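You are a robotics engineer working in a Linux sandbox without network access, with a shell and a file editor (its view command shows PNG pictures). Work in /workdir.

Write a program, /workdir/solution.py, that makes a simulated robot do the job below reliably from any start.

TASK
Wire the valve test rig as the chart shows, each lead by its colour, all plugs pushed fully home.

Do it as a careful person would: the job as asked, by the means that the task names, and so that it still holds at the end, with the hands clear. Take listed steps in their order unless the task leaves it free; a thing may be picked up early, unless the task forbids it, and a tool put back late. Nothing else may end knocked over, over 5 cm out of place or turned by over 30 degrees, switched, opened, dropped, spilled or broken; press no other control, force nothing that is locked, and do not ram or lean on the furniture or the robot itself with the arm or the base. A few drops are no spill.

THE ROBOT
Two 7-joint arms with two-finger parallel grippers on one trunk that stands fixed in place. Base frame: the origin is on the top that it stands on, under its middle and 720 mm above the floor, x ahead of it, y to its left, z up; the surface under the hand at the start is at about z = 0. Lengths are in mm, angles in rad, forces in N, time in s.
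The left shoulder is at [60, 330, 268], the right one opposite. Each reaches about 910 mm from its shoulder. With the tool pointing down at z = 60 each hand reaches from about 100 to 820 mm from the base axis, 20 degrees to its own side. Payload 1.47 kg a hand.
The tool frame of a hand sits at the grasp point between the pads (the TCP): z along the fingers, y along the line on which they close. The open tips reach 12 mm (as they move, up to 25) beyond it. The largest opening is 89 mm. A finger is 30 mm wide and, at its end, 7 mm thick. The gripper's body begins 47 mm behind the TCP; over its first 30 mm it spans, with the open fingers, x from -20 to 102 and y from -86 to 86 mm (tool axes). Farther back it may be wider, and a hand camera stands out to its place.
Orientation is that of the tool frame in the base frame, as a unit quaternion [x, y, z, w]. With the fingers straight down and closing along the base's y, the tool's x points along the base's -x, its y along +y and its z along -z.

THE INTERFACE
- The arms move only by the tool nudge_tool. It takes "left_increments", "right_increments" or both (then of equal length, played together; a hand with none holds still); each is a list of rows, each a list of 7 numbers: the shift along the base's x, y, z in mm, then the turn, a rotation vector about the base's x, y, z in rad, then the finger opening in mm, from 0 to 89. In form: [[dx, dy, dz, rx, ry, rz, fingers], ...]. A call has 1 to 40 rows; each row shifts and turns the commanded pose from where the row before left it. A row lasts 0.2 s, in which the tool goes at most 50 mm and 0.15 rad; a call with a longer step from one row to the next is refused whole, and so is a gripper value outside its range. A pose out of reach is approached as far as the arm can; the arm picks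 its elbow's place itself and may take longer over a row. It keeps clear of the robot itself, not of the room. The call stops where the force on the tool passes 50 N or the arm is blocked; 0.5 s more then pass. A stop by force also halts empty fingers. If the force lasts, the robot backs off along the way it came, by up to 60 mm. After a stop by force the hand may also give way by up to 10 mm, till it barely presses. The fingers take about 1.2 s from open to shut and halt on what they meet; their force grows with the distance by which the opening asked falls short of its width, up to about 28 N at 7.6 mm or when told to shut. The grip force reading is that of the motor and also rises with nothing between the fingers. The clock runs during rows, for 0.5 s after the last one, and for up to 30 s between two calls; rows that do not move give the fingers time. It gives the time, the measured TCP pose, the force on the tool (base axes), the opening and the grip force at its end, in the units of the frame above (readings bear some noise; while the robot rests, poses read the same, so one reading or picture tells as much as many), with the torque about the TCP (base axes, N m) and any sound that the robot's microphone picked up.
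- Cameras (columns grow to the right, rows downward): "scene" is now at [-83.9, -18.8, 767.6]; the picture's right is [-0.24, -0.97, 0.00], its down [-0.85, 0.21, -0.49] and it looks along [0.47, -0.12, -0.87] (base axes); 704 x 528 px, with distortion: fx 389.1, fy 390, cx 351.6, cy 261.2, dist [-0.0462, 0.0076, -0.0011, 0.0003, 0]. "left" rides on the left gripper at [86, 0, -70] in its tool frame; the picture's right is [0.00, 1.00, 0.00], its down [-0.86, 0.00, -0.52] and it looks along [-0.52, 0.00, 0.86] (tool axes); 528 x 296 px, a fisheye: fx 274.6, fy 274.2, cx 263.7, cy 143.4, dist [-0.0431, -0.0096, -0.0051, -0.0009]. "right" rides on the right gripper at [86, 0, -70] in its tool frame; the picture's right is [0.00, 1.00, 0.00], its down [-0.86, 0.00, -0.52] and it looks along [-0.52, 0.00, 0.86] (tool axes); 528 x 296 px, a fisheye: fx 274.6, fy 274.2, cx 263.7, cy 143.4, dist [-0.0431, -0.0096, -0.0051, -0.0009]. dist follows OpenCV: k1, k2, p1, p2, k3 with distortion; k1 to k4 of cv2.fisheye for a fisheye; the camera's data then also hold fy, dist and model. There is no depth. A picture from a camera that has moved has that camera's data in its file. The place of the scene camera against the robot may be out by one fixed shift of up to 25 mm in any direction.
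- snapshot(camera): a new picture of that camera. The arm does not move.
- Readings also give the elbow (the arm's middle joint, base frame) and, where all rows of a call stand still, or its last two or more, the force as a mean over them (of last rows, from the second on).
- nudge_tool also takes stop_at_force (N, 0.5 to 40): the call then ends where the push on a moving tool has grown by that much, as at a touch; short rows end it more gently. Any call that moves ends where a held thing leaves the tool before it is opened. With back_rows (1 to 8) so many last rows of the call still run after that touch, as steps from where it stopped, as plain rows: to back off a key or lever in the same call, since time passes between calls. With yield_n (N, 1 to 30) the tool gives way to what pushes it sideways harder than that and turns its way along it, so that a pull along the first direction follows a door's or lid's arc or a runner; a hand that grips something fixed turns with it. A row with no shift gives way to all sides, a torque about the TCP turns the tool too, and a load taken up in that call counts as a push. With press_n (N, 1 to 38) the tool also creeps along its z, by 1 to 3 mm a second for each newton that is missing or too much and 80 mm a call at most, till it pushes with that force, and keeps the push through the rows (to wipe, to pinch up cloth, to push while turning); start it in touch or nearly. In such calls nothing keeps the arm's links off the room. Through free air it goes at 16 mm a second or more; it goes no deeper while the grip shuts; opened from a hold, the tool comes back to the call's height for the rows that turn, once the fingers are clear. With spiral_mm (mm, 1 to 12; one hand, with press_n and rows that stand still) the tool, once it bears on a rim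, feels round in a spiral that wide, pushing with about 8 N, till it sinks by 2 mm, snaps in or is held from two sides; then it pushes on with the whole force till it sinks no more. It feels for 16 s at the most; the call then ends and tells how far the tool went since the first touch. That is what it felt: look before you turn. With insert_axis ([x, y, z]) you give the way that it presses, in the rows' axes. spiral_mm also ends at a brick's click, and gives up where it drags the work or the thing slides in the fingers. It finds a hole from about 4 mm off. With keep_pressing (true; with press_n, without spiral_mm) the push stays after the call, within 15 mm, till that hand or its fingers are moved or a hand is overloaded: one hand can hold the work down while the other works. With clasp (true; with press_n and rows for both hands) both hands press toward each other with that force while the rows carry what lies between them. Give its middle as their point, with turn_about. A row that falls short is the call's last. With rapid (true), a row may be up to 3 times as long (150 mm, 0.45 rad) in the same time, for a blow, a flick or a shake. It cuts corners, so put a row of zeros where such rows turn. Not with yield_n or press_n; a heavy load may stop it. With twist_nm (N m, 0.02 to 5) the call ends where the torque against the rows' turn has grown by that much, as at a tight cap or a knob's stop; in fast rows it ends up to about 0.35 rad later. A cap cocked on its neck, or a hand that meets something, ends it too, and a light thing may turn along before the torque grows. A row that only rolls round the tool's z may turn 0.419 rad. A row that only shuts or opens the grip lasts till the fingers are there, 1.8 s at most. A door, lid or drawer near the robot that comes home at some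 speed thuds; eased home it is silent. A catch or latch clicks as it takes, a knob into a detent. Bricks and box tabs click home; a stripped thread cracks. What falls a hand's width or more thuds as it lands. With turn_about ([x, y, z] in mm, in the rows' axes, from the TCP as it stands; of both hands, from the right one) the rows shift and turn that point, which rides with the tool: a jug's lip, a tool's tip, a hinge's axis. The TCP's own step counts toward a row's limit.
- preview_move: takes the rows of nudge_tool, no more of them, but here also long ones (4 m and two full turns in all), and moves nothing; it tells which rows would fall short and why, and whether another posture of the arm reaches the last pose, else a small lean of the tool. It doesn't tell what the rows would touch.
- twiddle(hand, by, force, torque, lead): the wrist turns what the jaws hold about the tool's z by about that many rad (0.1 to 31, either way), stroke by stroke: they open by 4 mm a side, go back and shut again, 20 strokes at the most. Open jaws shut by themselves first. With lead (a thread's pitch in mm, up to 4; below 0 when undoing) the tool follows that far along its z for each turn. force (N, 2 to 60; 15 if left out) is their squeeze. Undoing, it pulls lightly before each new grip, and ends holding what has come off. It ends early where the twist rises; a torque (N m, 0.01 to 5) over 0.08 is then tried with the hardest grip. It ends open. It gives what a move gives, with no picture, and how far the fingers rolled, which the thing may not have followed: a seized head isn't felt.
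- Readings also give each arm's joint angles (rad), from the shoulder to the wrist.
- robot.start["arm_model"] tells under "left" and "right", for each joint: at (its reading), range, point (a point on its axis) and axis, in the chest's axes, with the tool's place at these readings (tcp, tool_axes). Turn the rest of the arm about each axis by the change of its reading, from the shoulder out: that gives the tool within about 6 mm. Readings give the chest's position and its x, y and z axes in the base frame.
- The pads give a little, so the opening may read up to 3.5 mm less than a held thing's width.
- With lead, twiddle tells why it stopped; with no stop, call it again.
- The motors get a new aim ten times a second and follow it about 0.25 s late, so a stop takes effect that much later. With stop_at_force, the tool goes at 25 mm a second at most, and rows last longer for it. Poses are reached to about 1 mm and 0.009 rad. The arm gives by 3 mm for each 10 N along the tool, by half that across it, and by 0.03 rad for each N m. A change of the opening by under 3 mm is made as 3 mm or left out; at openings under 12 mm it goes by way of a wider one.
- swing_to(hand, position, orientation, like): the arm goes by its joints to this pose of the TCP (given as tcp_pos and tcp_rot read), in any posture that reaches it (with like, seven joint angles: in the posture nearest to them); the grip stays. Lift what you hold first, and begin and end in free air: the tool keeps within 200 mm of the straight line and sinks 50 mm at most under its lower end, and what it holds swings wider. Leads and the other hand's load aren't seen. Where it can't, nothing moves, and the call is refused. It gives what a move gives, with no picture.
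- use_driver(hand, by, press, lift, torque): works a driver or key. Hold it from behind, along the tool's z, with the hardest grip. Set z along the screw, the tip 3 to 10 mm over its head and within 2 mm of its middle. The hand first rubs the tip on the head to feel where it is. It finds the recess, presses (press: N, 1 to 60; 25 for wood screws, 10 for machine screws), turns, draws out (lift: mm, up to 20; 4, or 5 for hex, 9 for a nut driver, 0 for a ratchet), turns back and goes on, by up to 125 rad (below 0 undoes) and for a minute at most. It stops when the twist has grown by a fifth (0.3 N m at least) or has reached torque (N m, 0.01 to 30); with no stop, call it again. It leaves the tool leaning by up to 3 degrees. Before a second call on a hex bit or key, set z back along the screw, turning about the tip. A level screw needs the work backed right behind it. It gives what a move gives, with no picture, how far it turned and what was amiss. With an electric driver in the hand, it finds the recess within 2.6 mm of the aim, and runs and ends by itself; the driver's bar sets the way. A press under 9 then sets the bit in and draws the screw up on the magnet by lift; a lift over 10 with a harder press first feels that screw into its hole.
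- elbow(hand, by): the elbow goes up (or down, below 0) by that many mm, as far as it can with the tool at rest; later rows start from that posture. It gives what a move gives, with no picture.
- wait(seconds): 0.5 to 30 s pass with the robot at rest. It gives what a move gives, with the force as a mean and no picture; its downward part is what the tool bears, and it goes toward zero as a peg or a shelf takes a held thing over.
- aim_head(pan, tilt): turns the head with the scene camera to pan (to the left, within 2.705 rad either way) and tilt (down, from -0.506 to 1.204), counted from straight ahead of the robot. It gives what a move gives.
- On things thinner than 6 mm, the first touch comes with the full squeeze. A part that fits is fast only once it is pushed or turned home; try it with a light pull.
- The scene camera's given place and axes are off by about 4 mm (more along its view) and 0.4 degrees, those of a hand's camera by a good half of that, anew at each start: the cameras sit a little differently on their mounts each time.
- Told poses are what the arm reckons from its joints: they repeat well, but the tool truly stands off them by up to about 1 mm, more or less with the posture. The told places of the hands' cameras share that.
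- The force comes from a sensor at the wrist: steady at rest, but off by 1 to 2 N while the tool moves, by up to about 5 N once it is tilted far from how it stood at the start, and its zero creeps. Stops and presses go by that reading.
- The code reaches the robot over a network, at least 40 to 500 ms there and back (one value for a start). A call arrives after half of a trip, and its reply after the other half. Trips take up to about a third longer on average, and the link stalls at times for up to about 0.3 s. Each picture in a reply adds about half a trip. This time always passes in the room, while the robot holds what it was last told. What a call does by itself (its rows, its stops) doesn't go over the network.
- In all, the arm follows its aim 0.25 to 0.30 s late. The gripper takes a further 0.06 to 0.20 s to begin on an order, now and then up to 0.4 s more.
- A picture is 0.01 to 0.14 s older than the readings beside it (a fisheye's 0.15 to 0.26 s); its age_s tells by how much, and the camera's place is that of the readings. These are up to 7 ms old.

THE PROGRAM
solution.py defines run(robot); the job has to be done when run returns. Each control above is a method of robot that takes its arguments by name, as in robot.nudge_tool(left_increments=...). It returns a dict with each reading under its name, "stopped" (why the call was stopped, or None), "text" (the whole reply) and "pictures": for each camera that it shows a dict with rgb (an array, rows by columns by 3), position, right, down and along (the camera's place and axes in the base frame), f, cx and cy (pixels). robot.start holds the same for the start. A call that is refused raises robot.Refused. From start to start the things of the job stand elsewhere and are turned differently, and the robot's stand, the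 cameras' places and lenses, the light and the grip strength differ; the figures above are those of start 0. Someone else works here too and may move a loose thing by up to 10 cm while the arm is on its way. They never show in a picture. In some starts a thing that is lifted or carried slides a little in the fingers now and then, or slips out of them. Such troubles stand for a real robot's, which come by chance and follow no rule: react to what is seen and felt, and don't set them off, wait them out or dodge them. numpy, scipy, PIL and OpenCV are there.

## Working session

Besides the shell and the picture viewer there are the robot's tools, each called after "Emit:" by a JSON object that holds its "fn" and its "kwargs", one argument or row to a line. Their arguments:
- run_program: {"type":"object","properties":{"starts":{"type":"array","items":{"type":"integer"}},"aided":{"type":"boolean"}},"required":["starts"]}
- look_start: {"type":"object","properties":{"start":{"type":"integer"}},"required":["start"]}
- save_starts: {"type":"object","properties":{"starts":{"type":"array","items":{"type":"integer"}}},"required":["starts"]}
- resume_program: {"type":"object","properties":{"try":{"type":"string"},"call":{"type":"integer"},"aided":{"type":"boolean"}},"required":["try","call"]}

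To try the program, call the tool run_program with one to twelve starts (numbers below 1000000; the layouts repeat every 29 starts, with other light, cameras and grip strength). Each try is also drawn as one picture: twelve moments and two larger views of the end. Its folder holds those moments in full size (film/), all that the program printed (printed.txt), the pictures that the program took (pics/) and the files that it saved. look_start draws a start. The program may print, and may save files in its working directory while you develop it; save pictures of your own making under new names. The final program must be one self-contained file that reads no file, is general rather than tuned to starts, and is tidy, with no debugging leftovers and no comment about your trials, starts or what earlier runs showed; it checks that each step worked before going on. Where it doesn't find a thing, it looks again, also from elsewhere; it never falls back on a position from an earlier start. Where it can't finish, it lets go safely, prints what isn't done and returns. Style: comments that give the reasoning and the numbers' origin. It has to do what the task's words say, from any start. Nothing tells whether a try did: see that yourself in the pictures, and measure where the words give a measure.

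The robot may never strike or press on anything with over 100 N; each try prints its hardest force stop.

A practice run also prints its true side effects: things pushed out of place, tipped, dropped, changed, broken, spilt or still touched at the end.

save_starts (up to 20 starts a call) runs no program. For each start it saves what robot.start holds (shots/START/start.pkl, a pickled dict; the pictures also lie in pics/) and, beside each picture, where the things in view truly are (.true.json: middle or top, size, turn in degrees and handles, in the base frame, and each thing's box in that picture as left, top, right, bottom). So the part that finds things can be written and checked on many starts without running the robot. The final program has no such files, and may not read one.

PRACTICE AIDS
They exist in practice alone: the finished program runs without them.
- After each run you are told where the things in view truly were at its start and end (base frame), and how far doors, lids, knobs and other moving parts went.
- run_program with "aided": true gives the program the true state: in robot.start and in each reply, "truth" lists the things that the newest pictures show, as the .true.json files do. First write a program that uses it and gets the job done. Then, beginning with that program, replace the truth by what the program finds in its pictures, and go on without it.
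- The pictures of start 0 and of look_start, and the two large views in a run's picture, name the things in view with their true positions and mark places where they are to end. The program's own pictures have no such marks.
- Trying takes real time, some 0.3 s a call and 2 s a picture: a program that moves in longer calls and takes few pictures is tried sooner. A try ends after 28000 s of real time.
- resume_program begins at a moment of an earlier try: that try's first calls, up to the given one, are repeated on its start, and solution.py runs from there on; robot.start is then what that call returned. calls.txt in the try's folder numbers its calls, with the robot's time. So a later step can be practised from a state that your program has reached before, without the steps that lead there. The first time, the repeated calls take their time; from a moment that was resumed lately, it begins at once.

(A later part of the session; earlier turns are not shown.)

```bash
cd /workdir && cat mk.sh && wc -l src/*.py && cat src/z_debug.py && ls runs | tail -20
```

```text
#!/bin/bash
cd /workdir; if [ "$1" = final ]; then cat src/[a-w]_*.py > solution.py; else cat src/[a-w]_*.py src/z_debug.py > solution.py; fi
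python3 -c "import ast;ast.parse(open('solution.py').read())" && wc -l solution.py
  136 src/a_base.py
  176 src/b_cam.py
  112 src/c_rig.py
  201 src/d_plug.py
  133 src/e_plan.py
  173 src/f_leads.py
  116 src/g_arm.py
  694 src/h_job.py
   73 src/z_debug.py
 1814 total


# ---- development only: a logging wrapper
import pickle as _pk, sys as _sys, traceback as _tb
np.set_printoptions(precision=1, suppress=True, linewidth=220)
_LOG = open('log.txt', 'w')
_print = print
def log(*a): _print(*a, file=_LOG, flush=True)
def print(*a): _print(*a); log('PRINT', *a)
class _Proxy:
    def __init__(s, robot):
        s._r, s.start, s.Refused, s.n, s.meta, s.last, s.job, s.states = robot, robot.start, robot.Refused, 0, [], robot.start, None, {}
    def __getattr__(s, name):
        def call(**kw):
            f = _sys._getframe(1); who = []
            while f and len(who) < 2:
                if isinstance(f.f_locals.get('self'), Job): who.append(f.f_code.co_name); s.job = f.f_locals['self']
                f = f.f_back
            who = '<'.join(who); s.n += 1
            try: r = getattr(s._r, name)(**kw)
            except s.Refused as e:
                s.n -= 1; log(s.n, who, name, 'REFUSED', str(e)[:150], ','.join('%.2f' % v for v in kw.get('like', ()))); raise
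            if name == 'snapshot':
                c = kw['camera']; p = r['pictures'][c]
                s.meta.append(dict(n=s.n, who=who, cam=c, pic={k: v for k, v in p.items() if k != 'rgb'}, truth=r.get('truth'),
                                   r={k: v for k, v in s.last.items() if k.startswith(c)}))
                log(s.n, who, 'snap', c); return r
            s.last = r
            h = kw.get('hand') or ('left' if 'left_increments' in kw else 'right')
            opts = ''.join(f' {k[:4]}' for k in kw if k in ('stop_at_force', 'spiral_mm'))
            rows = kw.get(h + '_increments'); cmd = np.sum(rows, 0)[:3] if rows else ''
            e = Rotation.from_matrix(Rotation.from_quat(r[h + '_tcp_rot']).as_matrix() * (-1, 1, -1)).as_euler('ZXY', degrees=True)
            q = vec(*r[h + '_joint angles']); o = HANDS[h == 'left']; gap = ''
            if s.job and s.job.rig: gap = 'gap %.0f q4 %.2f q7 %.2f' % (arm_gap(s.job.rig, h, q, vec(*r[o + '_joint angles']))[0], q[3], q[6]) + ' Q ' + ','.join('%.2f' % v for v in q)
            log(s.n, f"t{r['time']:.0f}", who, h[0], name[:5] + opts, cmd, '->', np.array(r[h + '_tcp_pos']), e, 'F', np.array(r[h + '_force']),
                'M', np.round(100 * np.array(r[h + '_moment'])).astype(int), 'op', r[h + '_opening'], 'g', r[h + '_grasp_force'], gap, 'HEARD ' + str(r['heard']) if r.get('heard') else '', (r.get('stopped') or '')[:90])
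            return r
        return call
def _state(job):
    return dict(rig=(*job.rig.origin[:2], job.rig.yaw), scene=job.scene_mount, left=job.arms[0].mount, right=job.arms[1].mount,
                aim=[a.aim_error.copy() for a in job.arms], home=[a.home.copy() for a in job.arms], ends=[{k: (list(v) if k == 'tried' else v if k != 'plug' or v is None else (v.colour, v.centre, v.axis, v.fit)) for k, v in vars(e).items() if k != 'mate'} for e in job.ends])
def _restore(job, st):
    job.rig, job.scene_mount = Rig(*st['rig']), st['scene']
    for a, e, q in zip(job.arms, st['aim'], st['home']): a.mount, a.aim_error, a.grip, a.home = st[a.hand], e.copy(), OPEN, q
    for e, d in zip(job.ends, st['ends']):
        vars(e).update(d); e.plug = d['plug'] and Plug(*d['plug'])
    job.rig.boxes = np.array([*FIXTURES, *(e.box for e in job.ends if e.seated)])
_run, _survey, _prepare = run, Job.survey, Job.prepare
def _s(job, *a, **k):
    n = job.robot.n; job.robot.states[n] = _state(job)
    _survey(job, *a, **k)
    log('SURVEY', n, *[f"{e.name.replace('VALVE ', 'V').replace(' ', '')}:" + ('none' if not e.loose else '(%.0f,%.0f,%.0f|%.2f)' % (*job.rig.from_base(e.plug.centre)[:2], np.degrees(e.plug.yaw), e.plug.fit)) for e in job.to_do()])
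def _wrap(name):
    inner = getattr(Job, name)
    def outer(job, end, arm, *a, **k):
        log('DO', job.robot.n, name, arm.hand, end.name, 'socket', job.rig.socket(end.name), 'aim', arm.aim_error, *[np.r_[job.rig.from_base(p[:3]), np.degrees(p[3:])] for p in a if isinstance(p, np.ndarray)], *['BODY' for p in a if isinstance(p, Body)]); return inner(job, end, arm, *a, **k)
    setattr(Job, name, outer)
for _n in ('connect', 'tow', 'press'): _wrap(_n)
def _p(job):
    if 'RESUME' in globals(): _restore(job, _pk.loads(RESUME))
    else: _prepare(job)
    log('RIG', job.rig.origin, np.degrees(job.rig.yaw), job.scene_mount, [a.mount for a in job.arms])
    job.robot.info = _state(job)
_lh = looks_home
def looks_home(rig, view, end):
    r = _lh(rig, view, end); log('INSPECT', end.name, r); return r
Job.survey, Job.prepare = _s, _p
def run(robot):
    p = _Proxy(robot); p.info = None
    try: _run(p)
    except Exception: log(_tb.format_exc()); _print("CRASH", _tb.format_exc()[-150:])
    finally: _pk.dump(dict(meta=p.meta, info=p.info, states=p.states), open('meta.pkl', 'wb'))
ROUNDS = 38
033_start146
033_start147
033_start148
033_start150
033_start151
033_start152
033_start154
033_start161
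033_start164
033_start167
033_start173
034_start151
035_start167
036_start151
037_start151
038_start167
039_start167
040_start167
041_start167
042_start154
```

```bash
cd /workdir && cat src/h_job.py
```

```text
# -------------------------------------------------------------------------------- the job

ROUNDS = 72                 # twelve plugs, and five times as many moves to spare
HOVER = 75.0                # lift over the grip for looking and carrying
LOW = 25.0                  # lift for a last look; the fingertips pass over other leads here
ASTRIDE = 9.5               # an opening that passes a plug's cone but not its body
SHOULDER = 25.0             # this far back from their grip, the fingers' front meets the body's rear
ENTERED = 0.23              # a pin that runs true slides in by this share of its length below 11 N
STRAYED = 7.0               # a hand that rises this far in a push has the plug turning in its fingers
# Where a socket is felt for, to the left and upward. Its mouth draws in a pin from 2 mm off, so
# probes 2.7 mm apart leave no gap. The fingers centre a plug sideways, and a pin that rested on
# the mat is up to 5.5 mm low.
PROBES = 2.7 * np.array([(0, 0), (0, 1), (0, 2), (0, -1), (1, 0.5), (-1, 0.5), (1, -0.5), (-1, -0.5)])
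ROLLS = np.radians((0, -15, 15))    # the plugs are round, so the hand may lean sideways
# Points that a carried plug may go by, as the shares of its shift and of its turn done there.
BY_WAYS = ((0.5, 0.5), (0.25, 0.25), (0, 0), (1, 0), (0, 1))
# Ways to pinch a cable, as the hand's tilt and its skew to the cable. Leaning as far as its
# camera allows and turned toward the panel, the hand gets to within 30 mm of it.
PINCHES = [(0.1, 0.0)] + [(0.56, skew) for skew in (0.0, 0.3, -0.3, 0.5, -0.5, 0.7, -0.7, 0.9, -0.9)]


def socket_tilt(name):
    """The hand leans back from the panel, more where a syringe stands over the socket."""
    return np.radians(14 if name in ("VALVE A HEAT", "VALVE B DRIVE") else 10)


class Job:
    """What is known of the rig and the leads, and the moves that wire them."""

    def __init__(self, robot):
        self.robot = robot
        self.arms = [Arm(robot, hand) for hand in HANDS]
        self.rig, self.scene_mount, self.table = None, np.zeros(3), None
        self.close_views = []       # those taken since a lead was last touched
        self.ends = []
        for socket, port in CHART:
            a, b = End(socket, False), End(port, True)
            a.mate, b.mate = b, a
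            self.ends += [a, b]

    # ---- getting about

    def other(self, arm):
        return self.arms[arm is self.arms[0]]

    def box_plugs(self, but=None):
        """Counts the seated plugs among the things to keep clear of."""
        plugs = [end.box for end in self.ends if end.seated and end is not but]
        self.rig.boxes = np.array([*FIXTURES, *plugs])

    def plan(self, arm, waypoints, start=None, finish=None):
        """Postures for the steps along a route, or None if the hand or the arm has no room."""
        poses = steps(waypoints)
        if any(hand_gap(self.rig, pose) < -1 for pose in poses[start is not None:]):
            return None
        return plan_postures(self.rig, arm.hand, poses, self.other(arm).home, start, finish)

    def travel(self, arm, waypoints, then=()):
        """Swings through the waypoints, in postures from which those in then can be reached."""
        here = arm.pose
        here[3] = waypoints[0][3] + wrap(here[3] - waypoints[0][3])
        chain = self.plan(arm, [here, *waypoints, *then], start=arm.joints)
        if chain is None:
            raise Setback(f"no way on for the {arm.hand} arm")
        for joints in chain[1:len(steps([here, *waypoints]))]:
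            arm.swing(joints)

    def lane(self, pose, distance):
        """The pose, drawn back to at least this distance from the panel."""
        return moved(pose, -max(0, self.rig.from_base(pose[:3])[0] + distance) * self.rig.inward)

    def raised(self, pose, height):
        """A pose above another. A swing bows by up to 8 mm, so near the panel it leans away."""
        near = self.rig.from_base(pose[:3])[0] > -130
        return moved(pose, height * (Z - 0.2 * near * self.rig.inward))

    def hovering(self, grip):
        """The way down to a grip."""
        return [self.raised(grip, HOVER), self.raised(grip, LOW), grip]

    def ways_up(self, arm, pose):
        """Routes from a pose up into free air: back from the panel, straight up, or away from the
        arm's own column."""
        def lifted(height):
            return np.r_[pose[:2], max(pose[2], height), pose[3:]]

        first = [self.lane(self.raised(pose, 103 - pose[2]), 35)] if pose[2] < 90 else []
        return [first + [top] for top in (self.lane(lifted(190), 110), self.lane(lifted(250), 60),
                                          moved(lifted(200), 90 * heading(arm.bearing(pose[:3]))))]

    def way_in(self, arm, poses):
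        """Postures that lead the parked arm to the first of some poses so that it can go on
        through the rest, or None."""
        if self.plan(arm, poses[::-1]):
            for way in self.ways_up(arm, poses[0]):
                chain = self.plan(arm, poses[::-1] + way, finish=arm.home)
                if chain:
                    return chain[::-1][:len(steps(poses[:1] + way))]
        return None

    def approach(self, arm, poses):
        way = self.way_in(arm, poses)
        if way is None:
            raise NoRoom(f"no way in for the {arm.hand} arm")
        for joints in way:
            arm.swing(joints)

    def way_home(self, arm):
        here = arm.pose
        return next(filter(None, (self.plan(arm, [here] + way, start=arm.joints, finish=arm.home)
                                  for way in [[]] + self.ways_up(arm, here))), None)

    def park(self, arm):
        """Takes the arm home: by a planned way if there is one, else back the way it came."""
        for planned in (True, False, True):
            with suppress(Setback):
                way = self.way_home(arm) if planned else None
                if way is None:
                    arm.retrace(0)
                for joints in way[1:] if way else ():
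                    arm.swing(joints)
                if abs(arm.joints - arm.home).max() > 0.03:
                    arm.swing(arm.home)
                arm.trail = []
                return
        raise Setback(f"the {arm.hand} arm cannot get back")

    def settle_in(self, arm):
        """Gives an arm its home, high beside the rig: out of the other's way, looking down on
        the leads."""
        place = vec(280, self.rig.origin[1] + 400 * arm.side, 450)
        pose = (*place, arm.bearing(place) + 0.45 * arm.side, -0.35, 0)
        options, cost = rate_postures(self.rig, arm.hand, pose, tuple(self.other(arm).home))
        if not len(options):
            raise Setback(f"no place for the {arm.hand} arm to wait")
        arm.home = options[(cost + 0.3 * ((options - arm.joints) ** 2).sum(1)).argmin()]
        self.park(arm)

    # ---- looking

    def scene_view(self):
        return View(self.robot.snapshot(camera="scene")["pictures"]["scene"], self.scene_mount)

    def look_from(self, arm, poses):
        """A list with the view from the first of some poses that the arm can reach."""
        views = []
        for pose in poses:
            if not views and self.way_in(arm, [pose]):
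                with suppress(Setback):
                    self.approach(arm, [pose])
                    views.append(arm.look())
                self.park(arm)
        return views

    def prepare(self):
        """Finds the rig, parks the arms, and calibrates the cameras and the sockets' place."""
        start = self.robot.start["pictures"]
        finger_views = {arm: [arm.view(start[arm.hand])] for arm in self.arms}
        self.rig = find_rig([View(start["scene"])])
        for pan in (0.0, -0.4, 0.4):
            if self.rig is None:
                self.robot.aim_head(pan=pan, tilt=1.0)
                self.rig = find_rig([self.scene_view()])
        if self.rig is None:
            raise Setback("the rig is not in sight")
        for arm in sorted(self.arms, key=lambda arm: arm.side * (self.rig.origin - arm.tcp)[1]):
            self.settle_in(arm)
        self.robot.aim_head(pan=0.0, tilt=1.15)
        for arm in self.arms:
            finger_views[arm].append(arm.look())
            arm.mount = calibrate_mount(finger_views[arm])
        views = [arm.view(finger_views[arm][-1].picture) for arm in self.arms]
        self.rig = find_rig(views, self.rig) or self.rig

        # Near the fingers, where they are calibrated, the hand cameras are good to 0.5 mm.
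        views = []
        for arm in self.arms:
            views += self.look_from(arm, [
                np.r_[self.rig.to_base([-65, place * arm.side, 85]), self.rig.yaw, 0.2, 0]
                for place in (145, 90, 0, -90)])
            arm.set_grip(OPEN)
        self.rig = find_rig(views, self.rig) or self.rig
        self.scene_mount = scene_mount(self.scene_view().picture, self.rig)

    def survey(self, more_views=()):
        """Finds the loose plugs, and checks that the seated ones are still there."""
        views = [self.scene_view()] + [arm.look() for arm in self.arms]
        self.table = Table(self.rig, views + self.close_views[-3:] + list(more_views))
        for colour in RADIUS:
            match_plugs(self.table, [end for end in self.ends if end.colour == colour])
        for end in self.ends:
            if end.seated:      # from afar, only a plug that has gone altogether shows
                fit = seat_fit(self.rig, views, end)
                end.usual_fit = end.usual_fit or fit
                end.doubtful |= fit < min(0.6 * end.usual_fit, 0.28)

    def inspect(self):
        """Looks at the seated plugs from close by, a unit or half the controller at a time, and
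        doubts those that are not seen flush with the panel. A tug may draw one out by less than
        a picture shows."""
        for low, high in ((150, 350), (0, 150), (-150, 0), (-350, -150)):
            ends = [end for end in self.ends if end.seated and low < end.place < high]
            place = self.rig.to_base([-45, (low + high) / 2, 150])
            views = []
            for arm in sorted(self.arms, key=lambda arm: -arm.side * place[1]):
                if ends and not views:
                    views = self.look_from(arm, [np.r_[place, self.rig.yaw + turned, 0.3, 0]
                                                 for turned in (0, 0.4, -0.4)])
            for end in ends:
                end.doubtful = end.tugged or not (views and looks_home(self.rig, views[0], end))

    def look_around(self):
        """Nearer views: of both ends of the rig, of its middle, and beside the mast."""
        views = []
        for arm in self.arms:
            for place in (self.rig.to_base([-100, 400 * arm.side, 250]),
                          self.rig.to_base([-120, 160 * arm.side, 230]), vec(230, 110 * arm.side, 230)):
                yaws = arm.bearing(place) + arm.side * vec(0.4, 1.0, -0.4)
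                views += self.look_from(arm, [np.r_[place, yaw, -0.3, 0] for yaw in yaws])
        return views

    # ---- choosing

    def seat_pose(self, arm, end, roll, held=None):
        """The hand's pose with the plug home. held is the body's middle in the tool frame, if it
        is in the hand already."""
        angles = (self.rig.yaw, socket_tilt(end.name), roll)
        if held is None:
            held = CORNER + (GRIP_BACK * X + RADIUS[end.colour] * Z) @ tool_axes(0, angles[1])
        home = self.rig.socket(end.name) - BODY / 2 * self.rig.inward + arm.aim_error
        return np.r_[home - tool_axes(*angles) @ held, angles]

    def before_socket(self, end, seat):
        """The way to a seat: from above the neighbouring plugs, with the pin 16 mm off the panel."""
        front = moved(seat, -(PIN[end.colour] + 16) * self.rig.inward)
        return [moved(front, 35 * Z), front, seat]

    def onto_plug(self, seat):
        """The way down to a plug that may stand out of its socket: a grip 8 mm behind the usual."""
        hold = moved(seat, -8 * self.rig.inward)
        return [self.raised(hold, 35), hold]

    def carry_routes(self, end, grip, seat):
        """Routes from a grip to a seat that keep the hand off the rig and the cable slack. If
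        the plug has given trouble, another distance from the panel comes first."""
        lifted, final = self.raised(grip, HOVER), self.before_socket(end, seat)
        lanes = np.roll((100, 150, 70, PIN[end.colour] + 40), len(end.tried) // 4)
        for distance, shares in product(lanes, BY_WAYS):
            route = [lifted, self.lane(lifted + np.repeat(shares, 3) * (final[0] - lifted), distance),
                     self.lane(final[0], min(distance, 100)), final[0]]
            poses = steps(route)
            span = [np.linalg.norm(fingertips(pose) - end.mate.plug.tail)
                    for pose in [grip] + poses] if end.mate.seated else [0]
            if (max(span) < max(CABLE_SPAN, span[0] + 8)
                    and all(hand_gap(self.rig, pose) > 3 for pose in poses)):
                yield route + final[1:]

    def grips(self, end, plug, looped=False):
        """Ways to pick up a plug and plug it in, best first: arm, grip and the hand's roll at the
        socket. The plug is turned the short way from how its lead runs, unless it is looped."""
        grip = plug.grip(np.sign(end.place) * (0.6 if end.at_port else -0.6), socket_tilt(end.name))
        grip[3] -= 2 * np.pi * looped * np.sign(grip[3])
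        if hand_gap(self.rig, grip) < 3:
            return
        leftward = grip[3] + self.rig.socket(end.name)[1] / 400
        arms = [arm for arm in sorted(self.arms, key=lambda arm: -arm.side * leftward)
                if self.plan(arm, self.hovering(grip))]
        for roll in ROLLS:
            for arm in arms:
                seat = self.seat_pose(arm, end, roll)
                if self.plan(arm, self.before_socket(end, seat)) and any(
                        self.way_in(arm, self.hovering(grip) + route)
                        for route in islice(self.carry_routes(end, grip, seat), 4)):
                    yield arm, grip, roll

    def pinches(self, stretch):
        """Ways to pinch a stretch of cable, best first: arm and grip. If it is pinched askew, the
        plug had better trail behind the hand, where it is turned away from the panel."""
        found = []
        for way, arm in product((np.pi, 0), self.arms):
            for rank, (tilt, skew) in enumerate(PINCHES):
                grip = stretch.grip(stretch.yaw + way + skew, tilt)
                if (hand_gap(self.rig, grip, stretch.opening(grip)) > 2.5
                        and self.way_in(arm, self.hovering(grip))):
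                    found.append((abs(skew) * (100 if way else 150) + 20 * (rank > 0), arm, grip))
                    break
        return sorted(found, key=lambda entry: entry[0])

    def handles(self, end, course):
        """The pieces of a lead by which its plug might be moved, how far behind it they are, and
        the cable that would trail."""
< truncated lines 294-401 >
...    and len(end.tried) < 6 and not any(self.grips(end, end.plug))):
                yield from ((self.tow, end, *way) for way in self.tows(end))
        for end in ends:
            if not end.awkward:
                yield from ((self.connect, end, *way) for way in self.grips(end, end.plug))
            yield from ((self.tow, end, *way) for way in self.tows(end))
        for looped, end in product((False, True), ends):
            yield from ((self.connect, end, *way) for way in self.grips(end, end.plug, looped))
        for end in self.to_do():    # in a tight spot, or out of sight under other leads
            if end.loose or thorough and end.plug is not None:
                yield from ((self.tow, end, *way) for way in self.tows(end, 6))

    def next_move(self, thorough=False):
        """The best move that does not begin with a grip which has failed twice."""
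        for move in self.moves(thorough):
            end, grip = move[1], move[3]
            if sum(np.linalg.norm((grip - old)[:3]) < 8 and abs(wrap(grip[3] - old[3])) < 0.3
                   for old in end.tried) < 2:
                return move
        return None

    # ---- doing

    def touch_down(self, arm, pose):
        """Lowers the fingertips until they touch, and tells how far above the pose that was."""
        arm.go(moved(pose, -4 * Z), step=2, stop_at_force=3)
        return arm.tcp[2] - pose[2]

    def locate(self, arm, piece, grip, view, reach):
        """A piece of a lead and the grip for it, as a close view gives them."""
        piece = piece.find_again(view, reach)
        if piece is None:
            raise Setback("the lead is not where it was seen")
        grip = piece.grip(*grip[3:5])
        gap = hand_gap(self.rig, grip, arm.grip)
        if gap < -1.5:
            raise NoRoom("no room for the fingers")
        return piece, moved(grip, min(gap - 1.5, 0) * self.rig.inward)  # the opening has 3 mm to spare

    def hover(self, arm, piece, grip, then):
        """Goes above a piece, in a posture from which the poses in then can be reached, and looks.
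        The survey is good to a few mm; what lies over 27 mm off has moved, or is another thing."""
        arm.set_grip(piece.opening(grip))
        self.approach(arm, self.hovering(grip) + then)
        arm.free_force = arm.force
        self.close_views.append(arm.look())
        return self.locate(arm, piece, grip, self.close_views[-1], 27)

    def come_near(self, arm, piece, grip, then):
        """A last look, with the piece so near the fingertips that the camera's errors cancel."""
        self.travel(arm, [self.raised(grip, LOW)], [grip] + then)
        piece, grip = self.locate(arm, piece, grip, arm.look(), 9)
        self.close_views = []
        return piece, grip

    def land(self, arm, pose):
        """Sets the fingertips on the mat. On a cable they stop 3 to 6 mm above it."""
        arm.go(moved(pose, min(arm.tcp[2] - pose[2], 18) * Z), step=3, stop_at_force=4)
        # The force reading wanders while the arm moves, so a first early stop may be a false one.
        if all(self.touch_down(arm, pose) > 2.5 for _ in range(2)):
            raise NoRoom("a finger came down on something")

    def comb(self, arm, plug, grip, ahead, opening):
        """Brings the fingers down ahead of a plug, where there is room, and draws them back along
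        the table on both sides of it. They push away what lay in their place."""
        front = moved(grip, ahead * plug.axis)
        arm.set_grip(opening)
        arm.go(moved(front, LOW * Z), step=8, stop_at_force=4)
        self.land(arm, front)
        arm.nudge(1.5 * Z)
        arm.set_grip(OPEN)
        arm.nudge(-ahead * plug.axis, step=4, stop_at_force=6)
        return self.locate(arm, plug, grip, arm.look(), 12)

    def take(self, arm, piece, grip):
        self.land(arm, grip)
        opening = arm.grip
        arm.set_grip(SHUT)
        arm.taken_at = len(arm.trail)
        if not piece.fills(arm.opening):
            arm.set_grip(opening)
            raise NoRoom("the fingers did not take hold cleanly")

    def lift(self, arm, piece):
        arm.nudge(LOW * Z, step=8, stop_at_force=8)
        arm.check_slack()
        if arm.stopped or not piece.fills(arm.opening):
            raise Setback("the lead did not come up")

    def tow(self, end, arm, grip, stretch, drop):
        """Draws a plug along by its cable."""
        stretch, grip = self.hover(arm, stretch, grip, self.tow_route(grip, drop))
        stretch, grip = self.come_near(arm, stretch, grip, self.tow_route(grip, drop))
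        self.take(arm, stretch, grip)
        self.lift(arm, stretch)
        self.travel(arm, self.tow_route(grip, drop)[1:-1], [drop])
        if not stretch.fills(arm.opening):
            raise Setback("the cable slipped out")
        self.touch_down(arm, moved(drop, 6 * Z))
        arm.set_grip(stretch.opening(drop))

    def push(self, arm, seat, pin, entered=False):
        """Pushes the held plug toward its seat, and tells how deep its pin got. The push bends
        the wrist, and a plug pushed askew jams: so each step gives way to the side force and
        turns the hand straight again, and a plug that sticks is rocked about the socket's mouth.
        Nose up comes first, since a lead that lay across something is gripped nose down."""
        inward, across, rest, snaps = self.rig.inward, self.rig.axes[:, 1], arm.force, arm.snaps
        mouth = fingertips(seat) + (GRIP_BACK + BODY / 2) * inward + 7 * Z
        rocks = list(np.radians((2.5, 2.5, 2.5, -4, -3.5, -2.5, 2.5)))
        aim, spun, goal, since_snap, stuck = arm.tcp.copy(), np.zeros(3), seat.copy(), -1, False
        for count in range(40):
            push = (rest - arm.force) @ inward
            depth = pin + (fingertips(arm.pose) - fingertips(seat)) @ inward
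            since_snap += arm.snaps > snaps
            # The catch takes up to 2 mm before the end, so two steps follow the snap. The pads
            # slip from about 35 N on.
            if (since_snap == 2 or push > (34 if entered or depth > ENTERED * pin else 11)
                    or depth > pin + 4 or arm.tcp[2] > seat[2] + STRAYED):
                break
            stuck |= push > 27
            rock = rocks.pop(0) if stuck and rocks and since_snap < 0 else 0.0
            ahead = np.clip((27 - push) / 2, -1, 2.7) if rock else 2.7 if count else 5.0
            shift = (ahead * inward + 0.3 * (arm.force - rest + push * inward)
                     + rock * np.cross(arm.tcp - mouth, across))
            spin = 0.6 * arm.spin_to(goal)
            aim, spun, goal[4] = aim + shift, spun + spin, goal[4] + rock
            arm.nudge(shift, spin - rock * across, still=2)
        arm.nudge(arm.tcp - aim, -spun, still=2)
        return depth

    def shove(self, arm, seat):
        """Pushes a plug that hangs in its socket from behind, with the fingers astride its cone,
        where they cannot slip. Its tail droops, so they lift it until it runs straight and snaps.
        Tells how far from home they ended; below zero they met nothing."""
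        inward, home, snaps = self.rig.inward, moved(seat, -SHOULDER * self.rig.inward), arm.snaps
        for force in (24, 40):
            arm.go(moved(home, -10 * inward), step=6, stop_at_force=8)
            arm.set_grip(ASTRIDE)
            rest, aim, spun, since_snap = arm.force, arm.tcp.copy(), np.zeros(3), -1
            for _ in range(30):     # three steps follow the snap, which comes before the end
                push, short = (rest - arm.force) @ inward, (home[:3] - arm.tcp) @ inward
                since_snap += arm.snaps > snaps
                if short < -5 or since_snap == 3 or since_snap < 0 and arm.tcp[2] > seat[2] + 3.5:
                    break
                shift = np.clip((force - push) / 2, -2, 2.7) * inward + (push > force - 8) * Z
                spin = 0.6 * arm.spin_to(seat)
                aim, spun = aim + shift, spun + spin
                arm.nudge(shift, spin, still=2)
            arm.nudge(arm.tcp - aim - 2 * inward, -spun)
            if short < -5 or arm.snaps > snaps:
                break
        arm.set_grip(OPEN)
        return short

    def probe_seat(self, seat, pin, aside, up):
        """The seat with the pin's tip shifted. A tip that has to go up belongs to a plug that
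        was gripped nose down, tipped about a point some 35 mm behind; the hand leans to level it."""
        tip = fingertips(seat) + (GRIP_BACK + BODY / 2 + pin) * self.rig.inward + 7 * Z
        across, lean = self.rig.axes[:, 1], max(up, 0) / 35
        place = tip + aside * across + up * Z + turn(across, -lean) @ (seat[:3] - tip)
        return np.r_[place, seat[3:] + (0, lean, 0)]

    def insert(self, arm, end, seat):
        """Feels the pin into its socket, pushes the plug until it snaps home and lets go. One
        that stays silent has not latched, however deep it is, and is drawn out again. Tells
        whether the plug slid so far back that the fingers may have met the panel before it did."""
        inward, pin, snaps = self.rig.inward, PIN[end.colour], arm.snaps
        front = moved(seat, -(pin + 15) * inward)
        arm.go(front, step=12)
        arm.go(moved(seat, -(pin + 6) * inward), step=3, stop_at_force=5)
        for probe in PROBES if not arm.stopped else ():
            goal = self.probe_seat(seat, pin, *probe)
            arm.go(moved(goal, -(pin + 3.5) * inward), still=2)
            depth = self.push(arm, goal, pin)
            if arm.snaps > snaps:
                arm.aim_error += 0.5 * np.clip(fingertips(arm.pose) - fingertips(seat), -2, 2)
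                arm.set_grip(OPEN)
                return depth > pin + 2.5
            if depth > max(pin - 7, 3.5) and arm.tcp[2] < goal[2] + STRAYED - 1:    # it hangs there
                arm.set_grip(OPEN)
                short = self.shove(arm, self.seat_pose(arm, end, seat[5]))
                if arm.snaps > snaps:
                    return False
                arm.go(moved(seat, -max(short, 0) * inward), step=6, stop_at_force=8)
                arm.set_grip(SHUT)
            if depth > ENTERED * pin:
                break
            arm.nudge(-(max(depth, 0) + 3) * inward)
        arm.go(front, step=4)
        arm.nudge(35 * Z, step=12)
        raise NoRoom("the plug did not go into its socket")     # it may have lain askew

    def mark(self, end, seated):
        """Notes whether an end's plug is in its socket."""
        end.seated, end.usual_fit = seated, None
        end.loose = end.doubtful = end.tugged = False
        inward = self.rig.inward
        end.plug = Plug(end.colour, self.rig.socket(end.name) - BODY / 2 * inward, inward)
        self.box_plugs()

    def connect(self, end, arm, grip, roll):
        """Picks up a loose plug and plugs it in."""
        route = next(route for route in self.carry_routes(end, grip, self.seat_pose(arm, end, roll))
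                     if self.way_in(arm, self.hovering(grip) + route))
        end.plug, grip = self.hover(arm, end.plug, grip, route)
        pinned = end.plug.pinned(self.close_views[-1])
        landings = [(ahead, opening) for ahead, opening in end.plug.landings(self.close_views[-1])
                    if not ahead or hand_gap(self.rig, moved(grip, ahead * end.plug.axis)) > 3]
        if not (landings or end.awkward):
            raise NoRoom("no room for the fingers")
        end.plug, grip = self.come_near(arm, end.plug, grip, route)
        if landings and landings[0][0]:
            end.plug, grip = self.comb(arm, end.plug, grip, *landings[0])
        self.take(arm, end.plug, grip)
        seat = self.seat_pose(arm, end, roll, (end.plug.centre - arm.tcp) @ arm.axes * (1, 0, 1))
        back = 3 * Z - (PIN[end.colour] + 12) * end.plug.axis
        if pinned and hand_gap(self.rig, moved(grip, back)) > 0:    # else the pin would hook that lead
            arm.nudge(back, step=6, stop_at_force=6)
        self.lift(arm, end.plug)
        self.travel(arm, [self.raised(grip, HOVER)] + route[1:-2], self.before_socket(end, seat))
        if not end.plug.fills(arm.opening):
            raise Setback("the plug slipped out")
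        slid = self.insert(arm, end, seat)
        self.mark(end, True)
        end.doubtful = slid
        arm.nudge(LOW * Z, step=12)

    def press(self, end, arm, seat):
        """Takes a plug that may have come loose and pushes it home, or finds that it has left its
        socket. While the plug keeps going in, the fingers take hold anew."""
        way, pin = self.onto_plug(seat), PIN[end.colour]
        arm.set_grip(OPEN)
        self.approach(arm, way + [seat])
        for _ in range(4):
            arm.go(way[1], step=5, stop_at_force=6)
            if arm.stopped:
                break
            arm.set_grip(SHUT)
            self.mark(end, end.plug.fills(arm.opening))
            depth = self.push(arm, seat, pin, entered=True) if end.seated else 0
            arm.set_grip(OPEN)
            if depth < pin:
                break
        arm.nudge(LOW * Z, step=12)

    def let_go(self, arm):
        """Puts what the hand still holds back where it came from, and parks the arm."""
        if arm.loaded:
            with suppress(Setback):
                arm.retrace(arm.taken_at)
            self.touch_down(arm, grip_pose(fingertips(arm.pose), *arm.pose[3:]))
        with suppress(Setback):
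            if arm.grip == SHUT:
                arm.set_grip(OPEN)
            if fingertips(arm.pose)[2] < LOW - 5:
                arm.nudge(LOW * Z, step=12)
        self.park(arm)

    def work(self):
        """Makes moves until none is left. What the survey misses is sought from other places."""
        inspected = False
        for _ in range(ROUNDS):
            self.survey()
            move = self.next_move()
            if move is None and self.to_do():
                self.survey(self.look_around())
                move = self.next_move(thorough=True)
            if move is None and not inspected:
                self.inspect()
                move, inspected = self.next_move(), True
            if move is None:
                return
            action, end, arm, grip, *arguments = move
            end.tried.append(grip)
            inspected = False
            try:
                action(end, arm, grip, *arguments)
            except (Setback, self.robot.Refused) as setback:
                print(f"{end.name}: {setback}")
                end.awkward |= isinstance(setback, NoRoom)
                for other in self.ends:
                    other.tugged |= other.seated and isinstance(setback, Snag)
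            self.let_go(arm)


def run(robot):
    job = Job(robot)
    try:
        job.prepare()
        job.work()
    except (Setback, robot.Refused) as reason:
        print("Stopped:", reason)
    missing = [end.name for end in job.ends if end.doubtful or not end.seated]
    print("Not known to be home: " + ", ".join(missing) if missing else "All twelve plugs are home.")
```

```bash
cd /workdir && sed -i 's/^ROUNDS = 38/ROUNDS = 50/' src/z_debug.py && ./mk.sh && cp -r src src_v7 && sed -n 290,405p src/h_job.py
```

```text
1814 solution.py

    def handles(self, end, course):
        """The pieces of a lead by which its plug might be moved, how far behind it they are, and
        the cable that would trail."""
        if not end.awkward:
            yield Body(end.plug), 0, course[:0]
        arc = np.r_[0, np.linalg.norm(np.diff(course, axis=0), axis=1).cumsum()]
        for back in (20, 38, 58, 80, 105, 135, 170, 210):
            # Under a seated mate the course is cut short, where the cable passes its tail.
            if back < arc[-1] - (14 if end.mate.seated and back < 60 else 60):
                front, centre, rear = course[np.searchsorted(arc, back + vec(-14, 0, 14))]
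                if self.table.cover(end.colour)[self.table.index(centre)] > 0.3:
                    yield Stretch(end.colour, centre, unit(front - rear)), back, course[arc < back]

    def tows(self, end, margin=16):
        """Ways to pinch a lead, that far from all others, and draw its plug to a free place where
        it can be taken: arm, grip, the piece to pinch, and the pose that lays it down."""
        plug, mate, table = end.plug, end.mate, self.table
        course = table.course(plug, mate.plug.tail if mate.plug else self.rig.socket(mate.name))
        room = table.room(plug, course)
        shifts = grid(np.arange(-232, 233, 16), np.arange(-232, 233, 16), [0])
        pull = np.linalg.norm(shifts, axis=1)
        ideas = []
        for stretch, back, trailing in self.handles(end, course):
            centre = stretch.centre
            around = room[table.index(centre + np.outer((-14, 0, 14), stretch.axis))].min()
            pinches = around > margin + 6 * (back == 0) and self.pinches(stretch)
            if not pinches:
                continue
            # Leads get wound round each other if one is drawn across another.
            path = centre + np.linspace(0 * shifts, shifts, 24)
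            crossing = (1.5 * pull * (room[table.index(path)] < 8).mean(0)
                        + 20 * (room[table.index(trailing)] < 10).sum())
            # A trailing thing swings in behind the pull along a tractrix. If the hand turns by as
            # much, the plug ends there however stiff its cable is. A short trail follows any turn.
            trail = (plug.centre - centre) * (1, 1, 0)
            askew = wrap(np.arctan2(trail[1], trail[0]) - np.arctan2(-shifts[:, 1], -shifts[:, 0]))
            swung = 2 * np.arctan(np.tan(askew / 2) * np.exp(-pull / np.linalg.norm(trail))) - askew
            for share in (1, 0.5, 0) if back < 60 else (1,):
                goals, turns = centre + shifts, turn(Z, share * swung)
                rests, axes = goals + turns @ trail, turns @ plug.axis
                free = np.min([room[table.index(points)] + spare for points, spare in (
                    (goals, 6), (rests - 14 * axes, 0), (rests, 0),
                    (rests + (BODY / 2 + PIN[end.colour]) * axes, 12))], 0)
                fine = (free > 1.5 * margin) & (pull > 25) & ((abs(askew) < 2.2) | (back < 60))
                fine &= np.minimum(self.rig.gap(rests), column_gap(rests)) > 40
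                if mate.seated:
                    fine &= np.linalg.norm(goals - mate.plug.tail, axis=1) < max(
                        CABLE_SPAN - back, np.linalg.norm(centre - mate.plug.tail))
                # In mm of towing: best is a short tow, near the plug, with room at both ends.
                cost = (pull + 0.6 * back + 30 * abs(share * swung) + pinches[0][0] + crossing
                        - 3 * np.minimum(free, 40) - 10 * min(around, 20))
                ideas += [(cost[k], stretch, pinches, goals[k], share * swung[k], rests[k], axes[k])
                          for k in np.flatnonzero(fine)]

        useless = []        # resting places from which the plug could not be plugged in
        for _, stretch, pinches, goal, turned, *rest in sorted(ideas, key=lambda idea: idea[0]):
            rest = Plug(end.colour, *rest)
            if len(useless) > 20:
                return
            if hand_gap(self.rig, rest.grip(0, socket_tilt(end.name))) < 18 or any(
                    np.linalg.norm(rest.centre - other.centre) < 35 and rest.axis @ other.axis > 0.95
                    for other in useless):
                continue
            if not any(self.grips(end, rest)):
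                useless.append(rest)
                continue
            for _, arm, grip in pinches:
                # The hand ends along the cable, so that little of the bend springs back.
                yaw = grip[3] + wrap(2 * (stretch.yaw - grip[3])) / 2 + turned
                drop = Stretch(end.colour, goal, heading(yaw)).grip(yaw, grip[4])
                if hand_gap(self.rig, drop) > 5 and self.way_in(
                        arm, self.hovering(grip) + self.tow_route(grip, drop)):
                    yield arm, grip, stretch, drop

    def tow_route(self, grip, drop):
        """The hand draws away first, and turns where it has more room."""
        halfway = np.r_[(grip[:3] + drop[:3]) / 2, grip[3:]]
        return [self.raised(pose, LOW) for pose in (grip, halfway, drop)] + [drop]

    def buries(self, end):
        """About how many loose plugs an end's cable will lie on, once it is seated. It then runs
        from before the socket toward the far part of its old course, within 25 mm or so."""
        if end.plug is None or end.mate.plug is None:
            return 0
        x, y, _ = self.rig.from_base(0.3 * end.plug.centre + 0.7 * end.mate.plug.centre)
        near, far = self.rig.to_base([[-70, end.place, 7], [min(x, -150), y, 7]])
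        far = near + 170 * unit(far - near)
        return sum(ramp(segment_distance(other.plug.centre, near, far), 55, 20)
                   for other in self.ends if other.loose and other not in (end, end.mate))

    def to_do(self):
        """Open ends in the order of work: the controller first, and no cable onto a loose plug.
        Else its sockets are filled from the outside in and the ports from the inside out, so
        that no cable hangs before an empty socket."""
        return sorted((end for end in self.ends if not end.seated), key=lambda end: (
            len(end.tried) // 3, end.at_port, round(2 * self.buries(end)),
            abs(end.place) * (1 if end.at_port else -1)))

    def moves(self, thorough):
        """What can be done next, best first: action, end, arm, grip, the action's other arguments."""
        for end, roll in product((end for end in self.ends if end.doubtful), ROLLS):
            self.box_plugs(but=end)
            for arm in sorted(self.arms, key=lambda arm: -arm.side * self.rig.socket(end.name)[1]):
                seat = self.seat_pose(arm, end, roll)
                if self.way_in(arm, self.onto_plug(seat) + [seat]):
                    yield self.press, end, arm, seat
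        self.box_plugs()
        ends = [end for end in self.to_do() if end.loose]
        for end in ends:    # what is stuck by the panel comes out before other leads close it in
            if (self.rig.gap(end.plug.centre) < 80 and (end.mate.seated or not end.at_port)
                    and len(end.tried) < 6 and not any(self.grips(end, end.plug))):
                yield from ((self.tow, end, *way) for way in self.tows(end))
        for end in ends:
            if not end.awkward:
                yield from ((self.connect, end, *way) for way in self.grips(end, end.plug))
```

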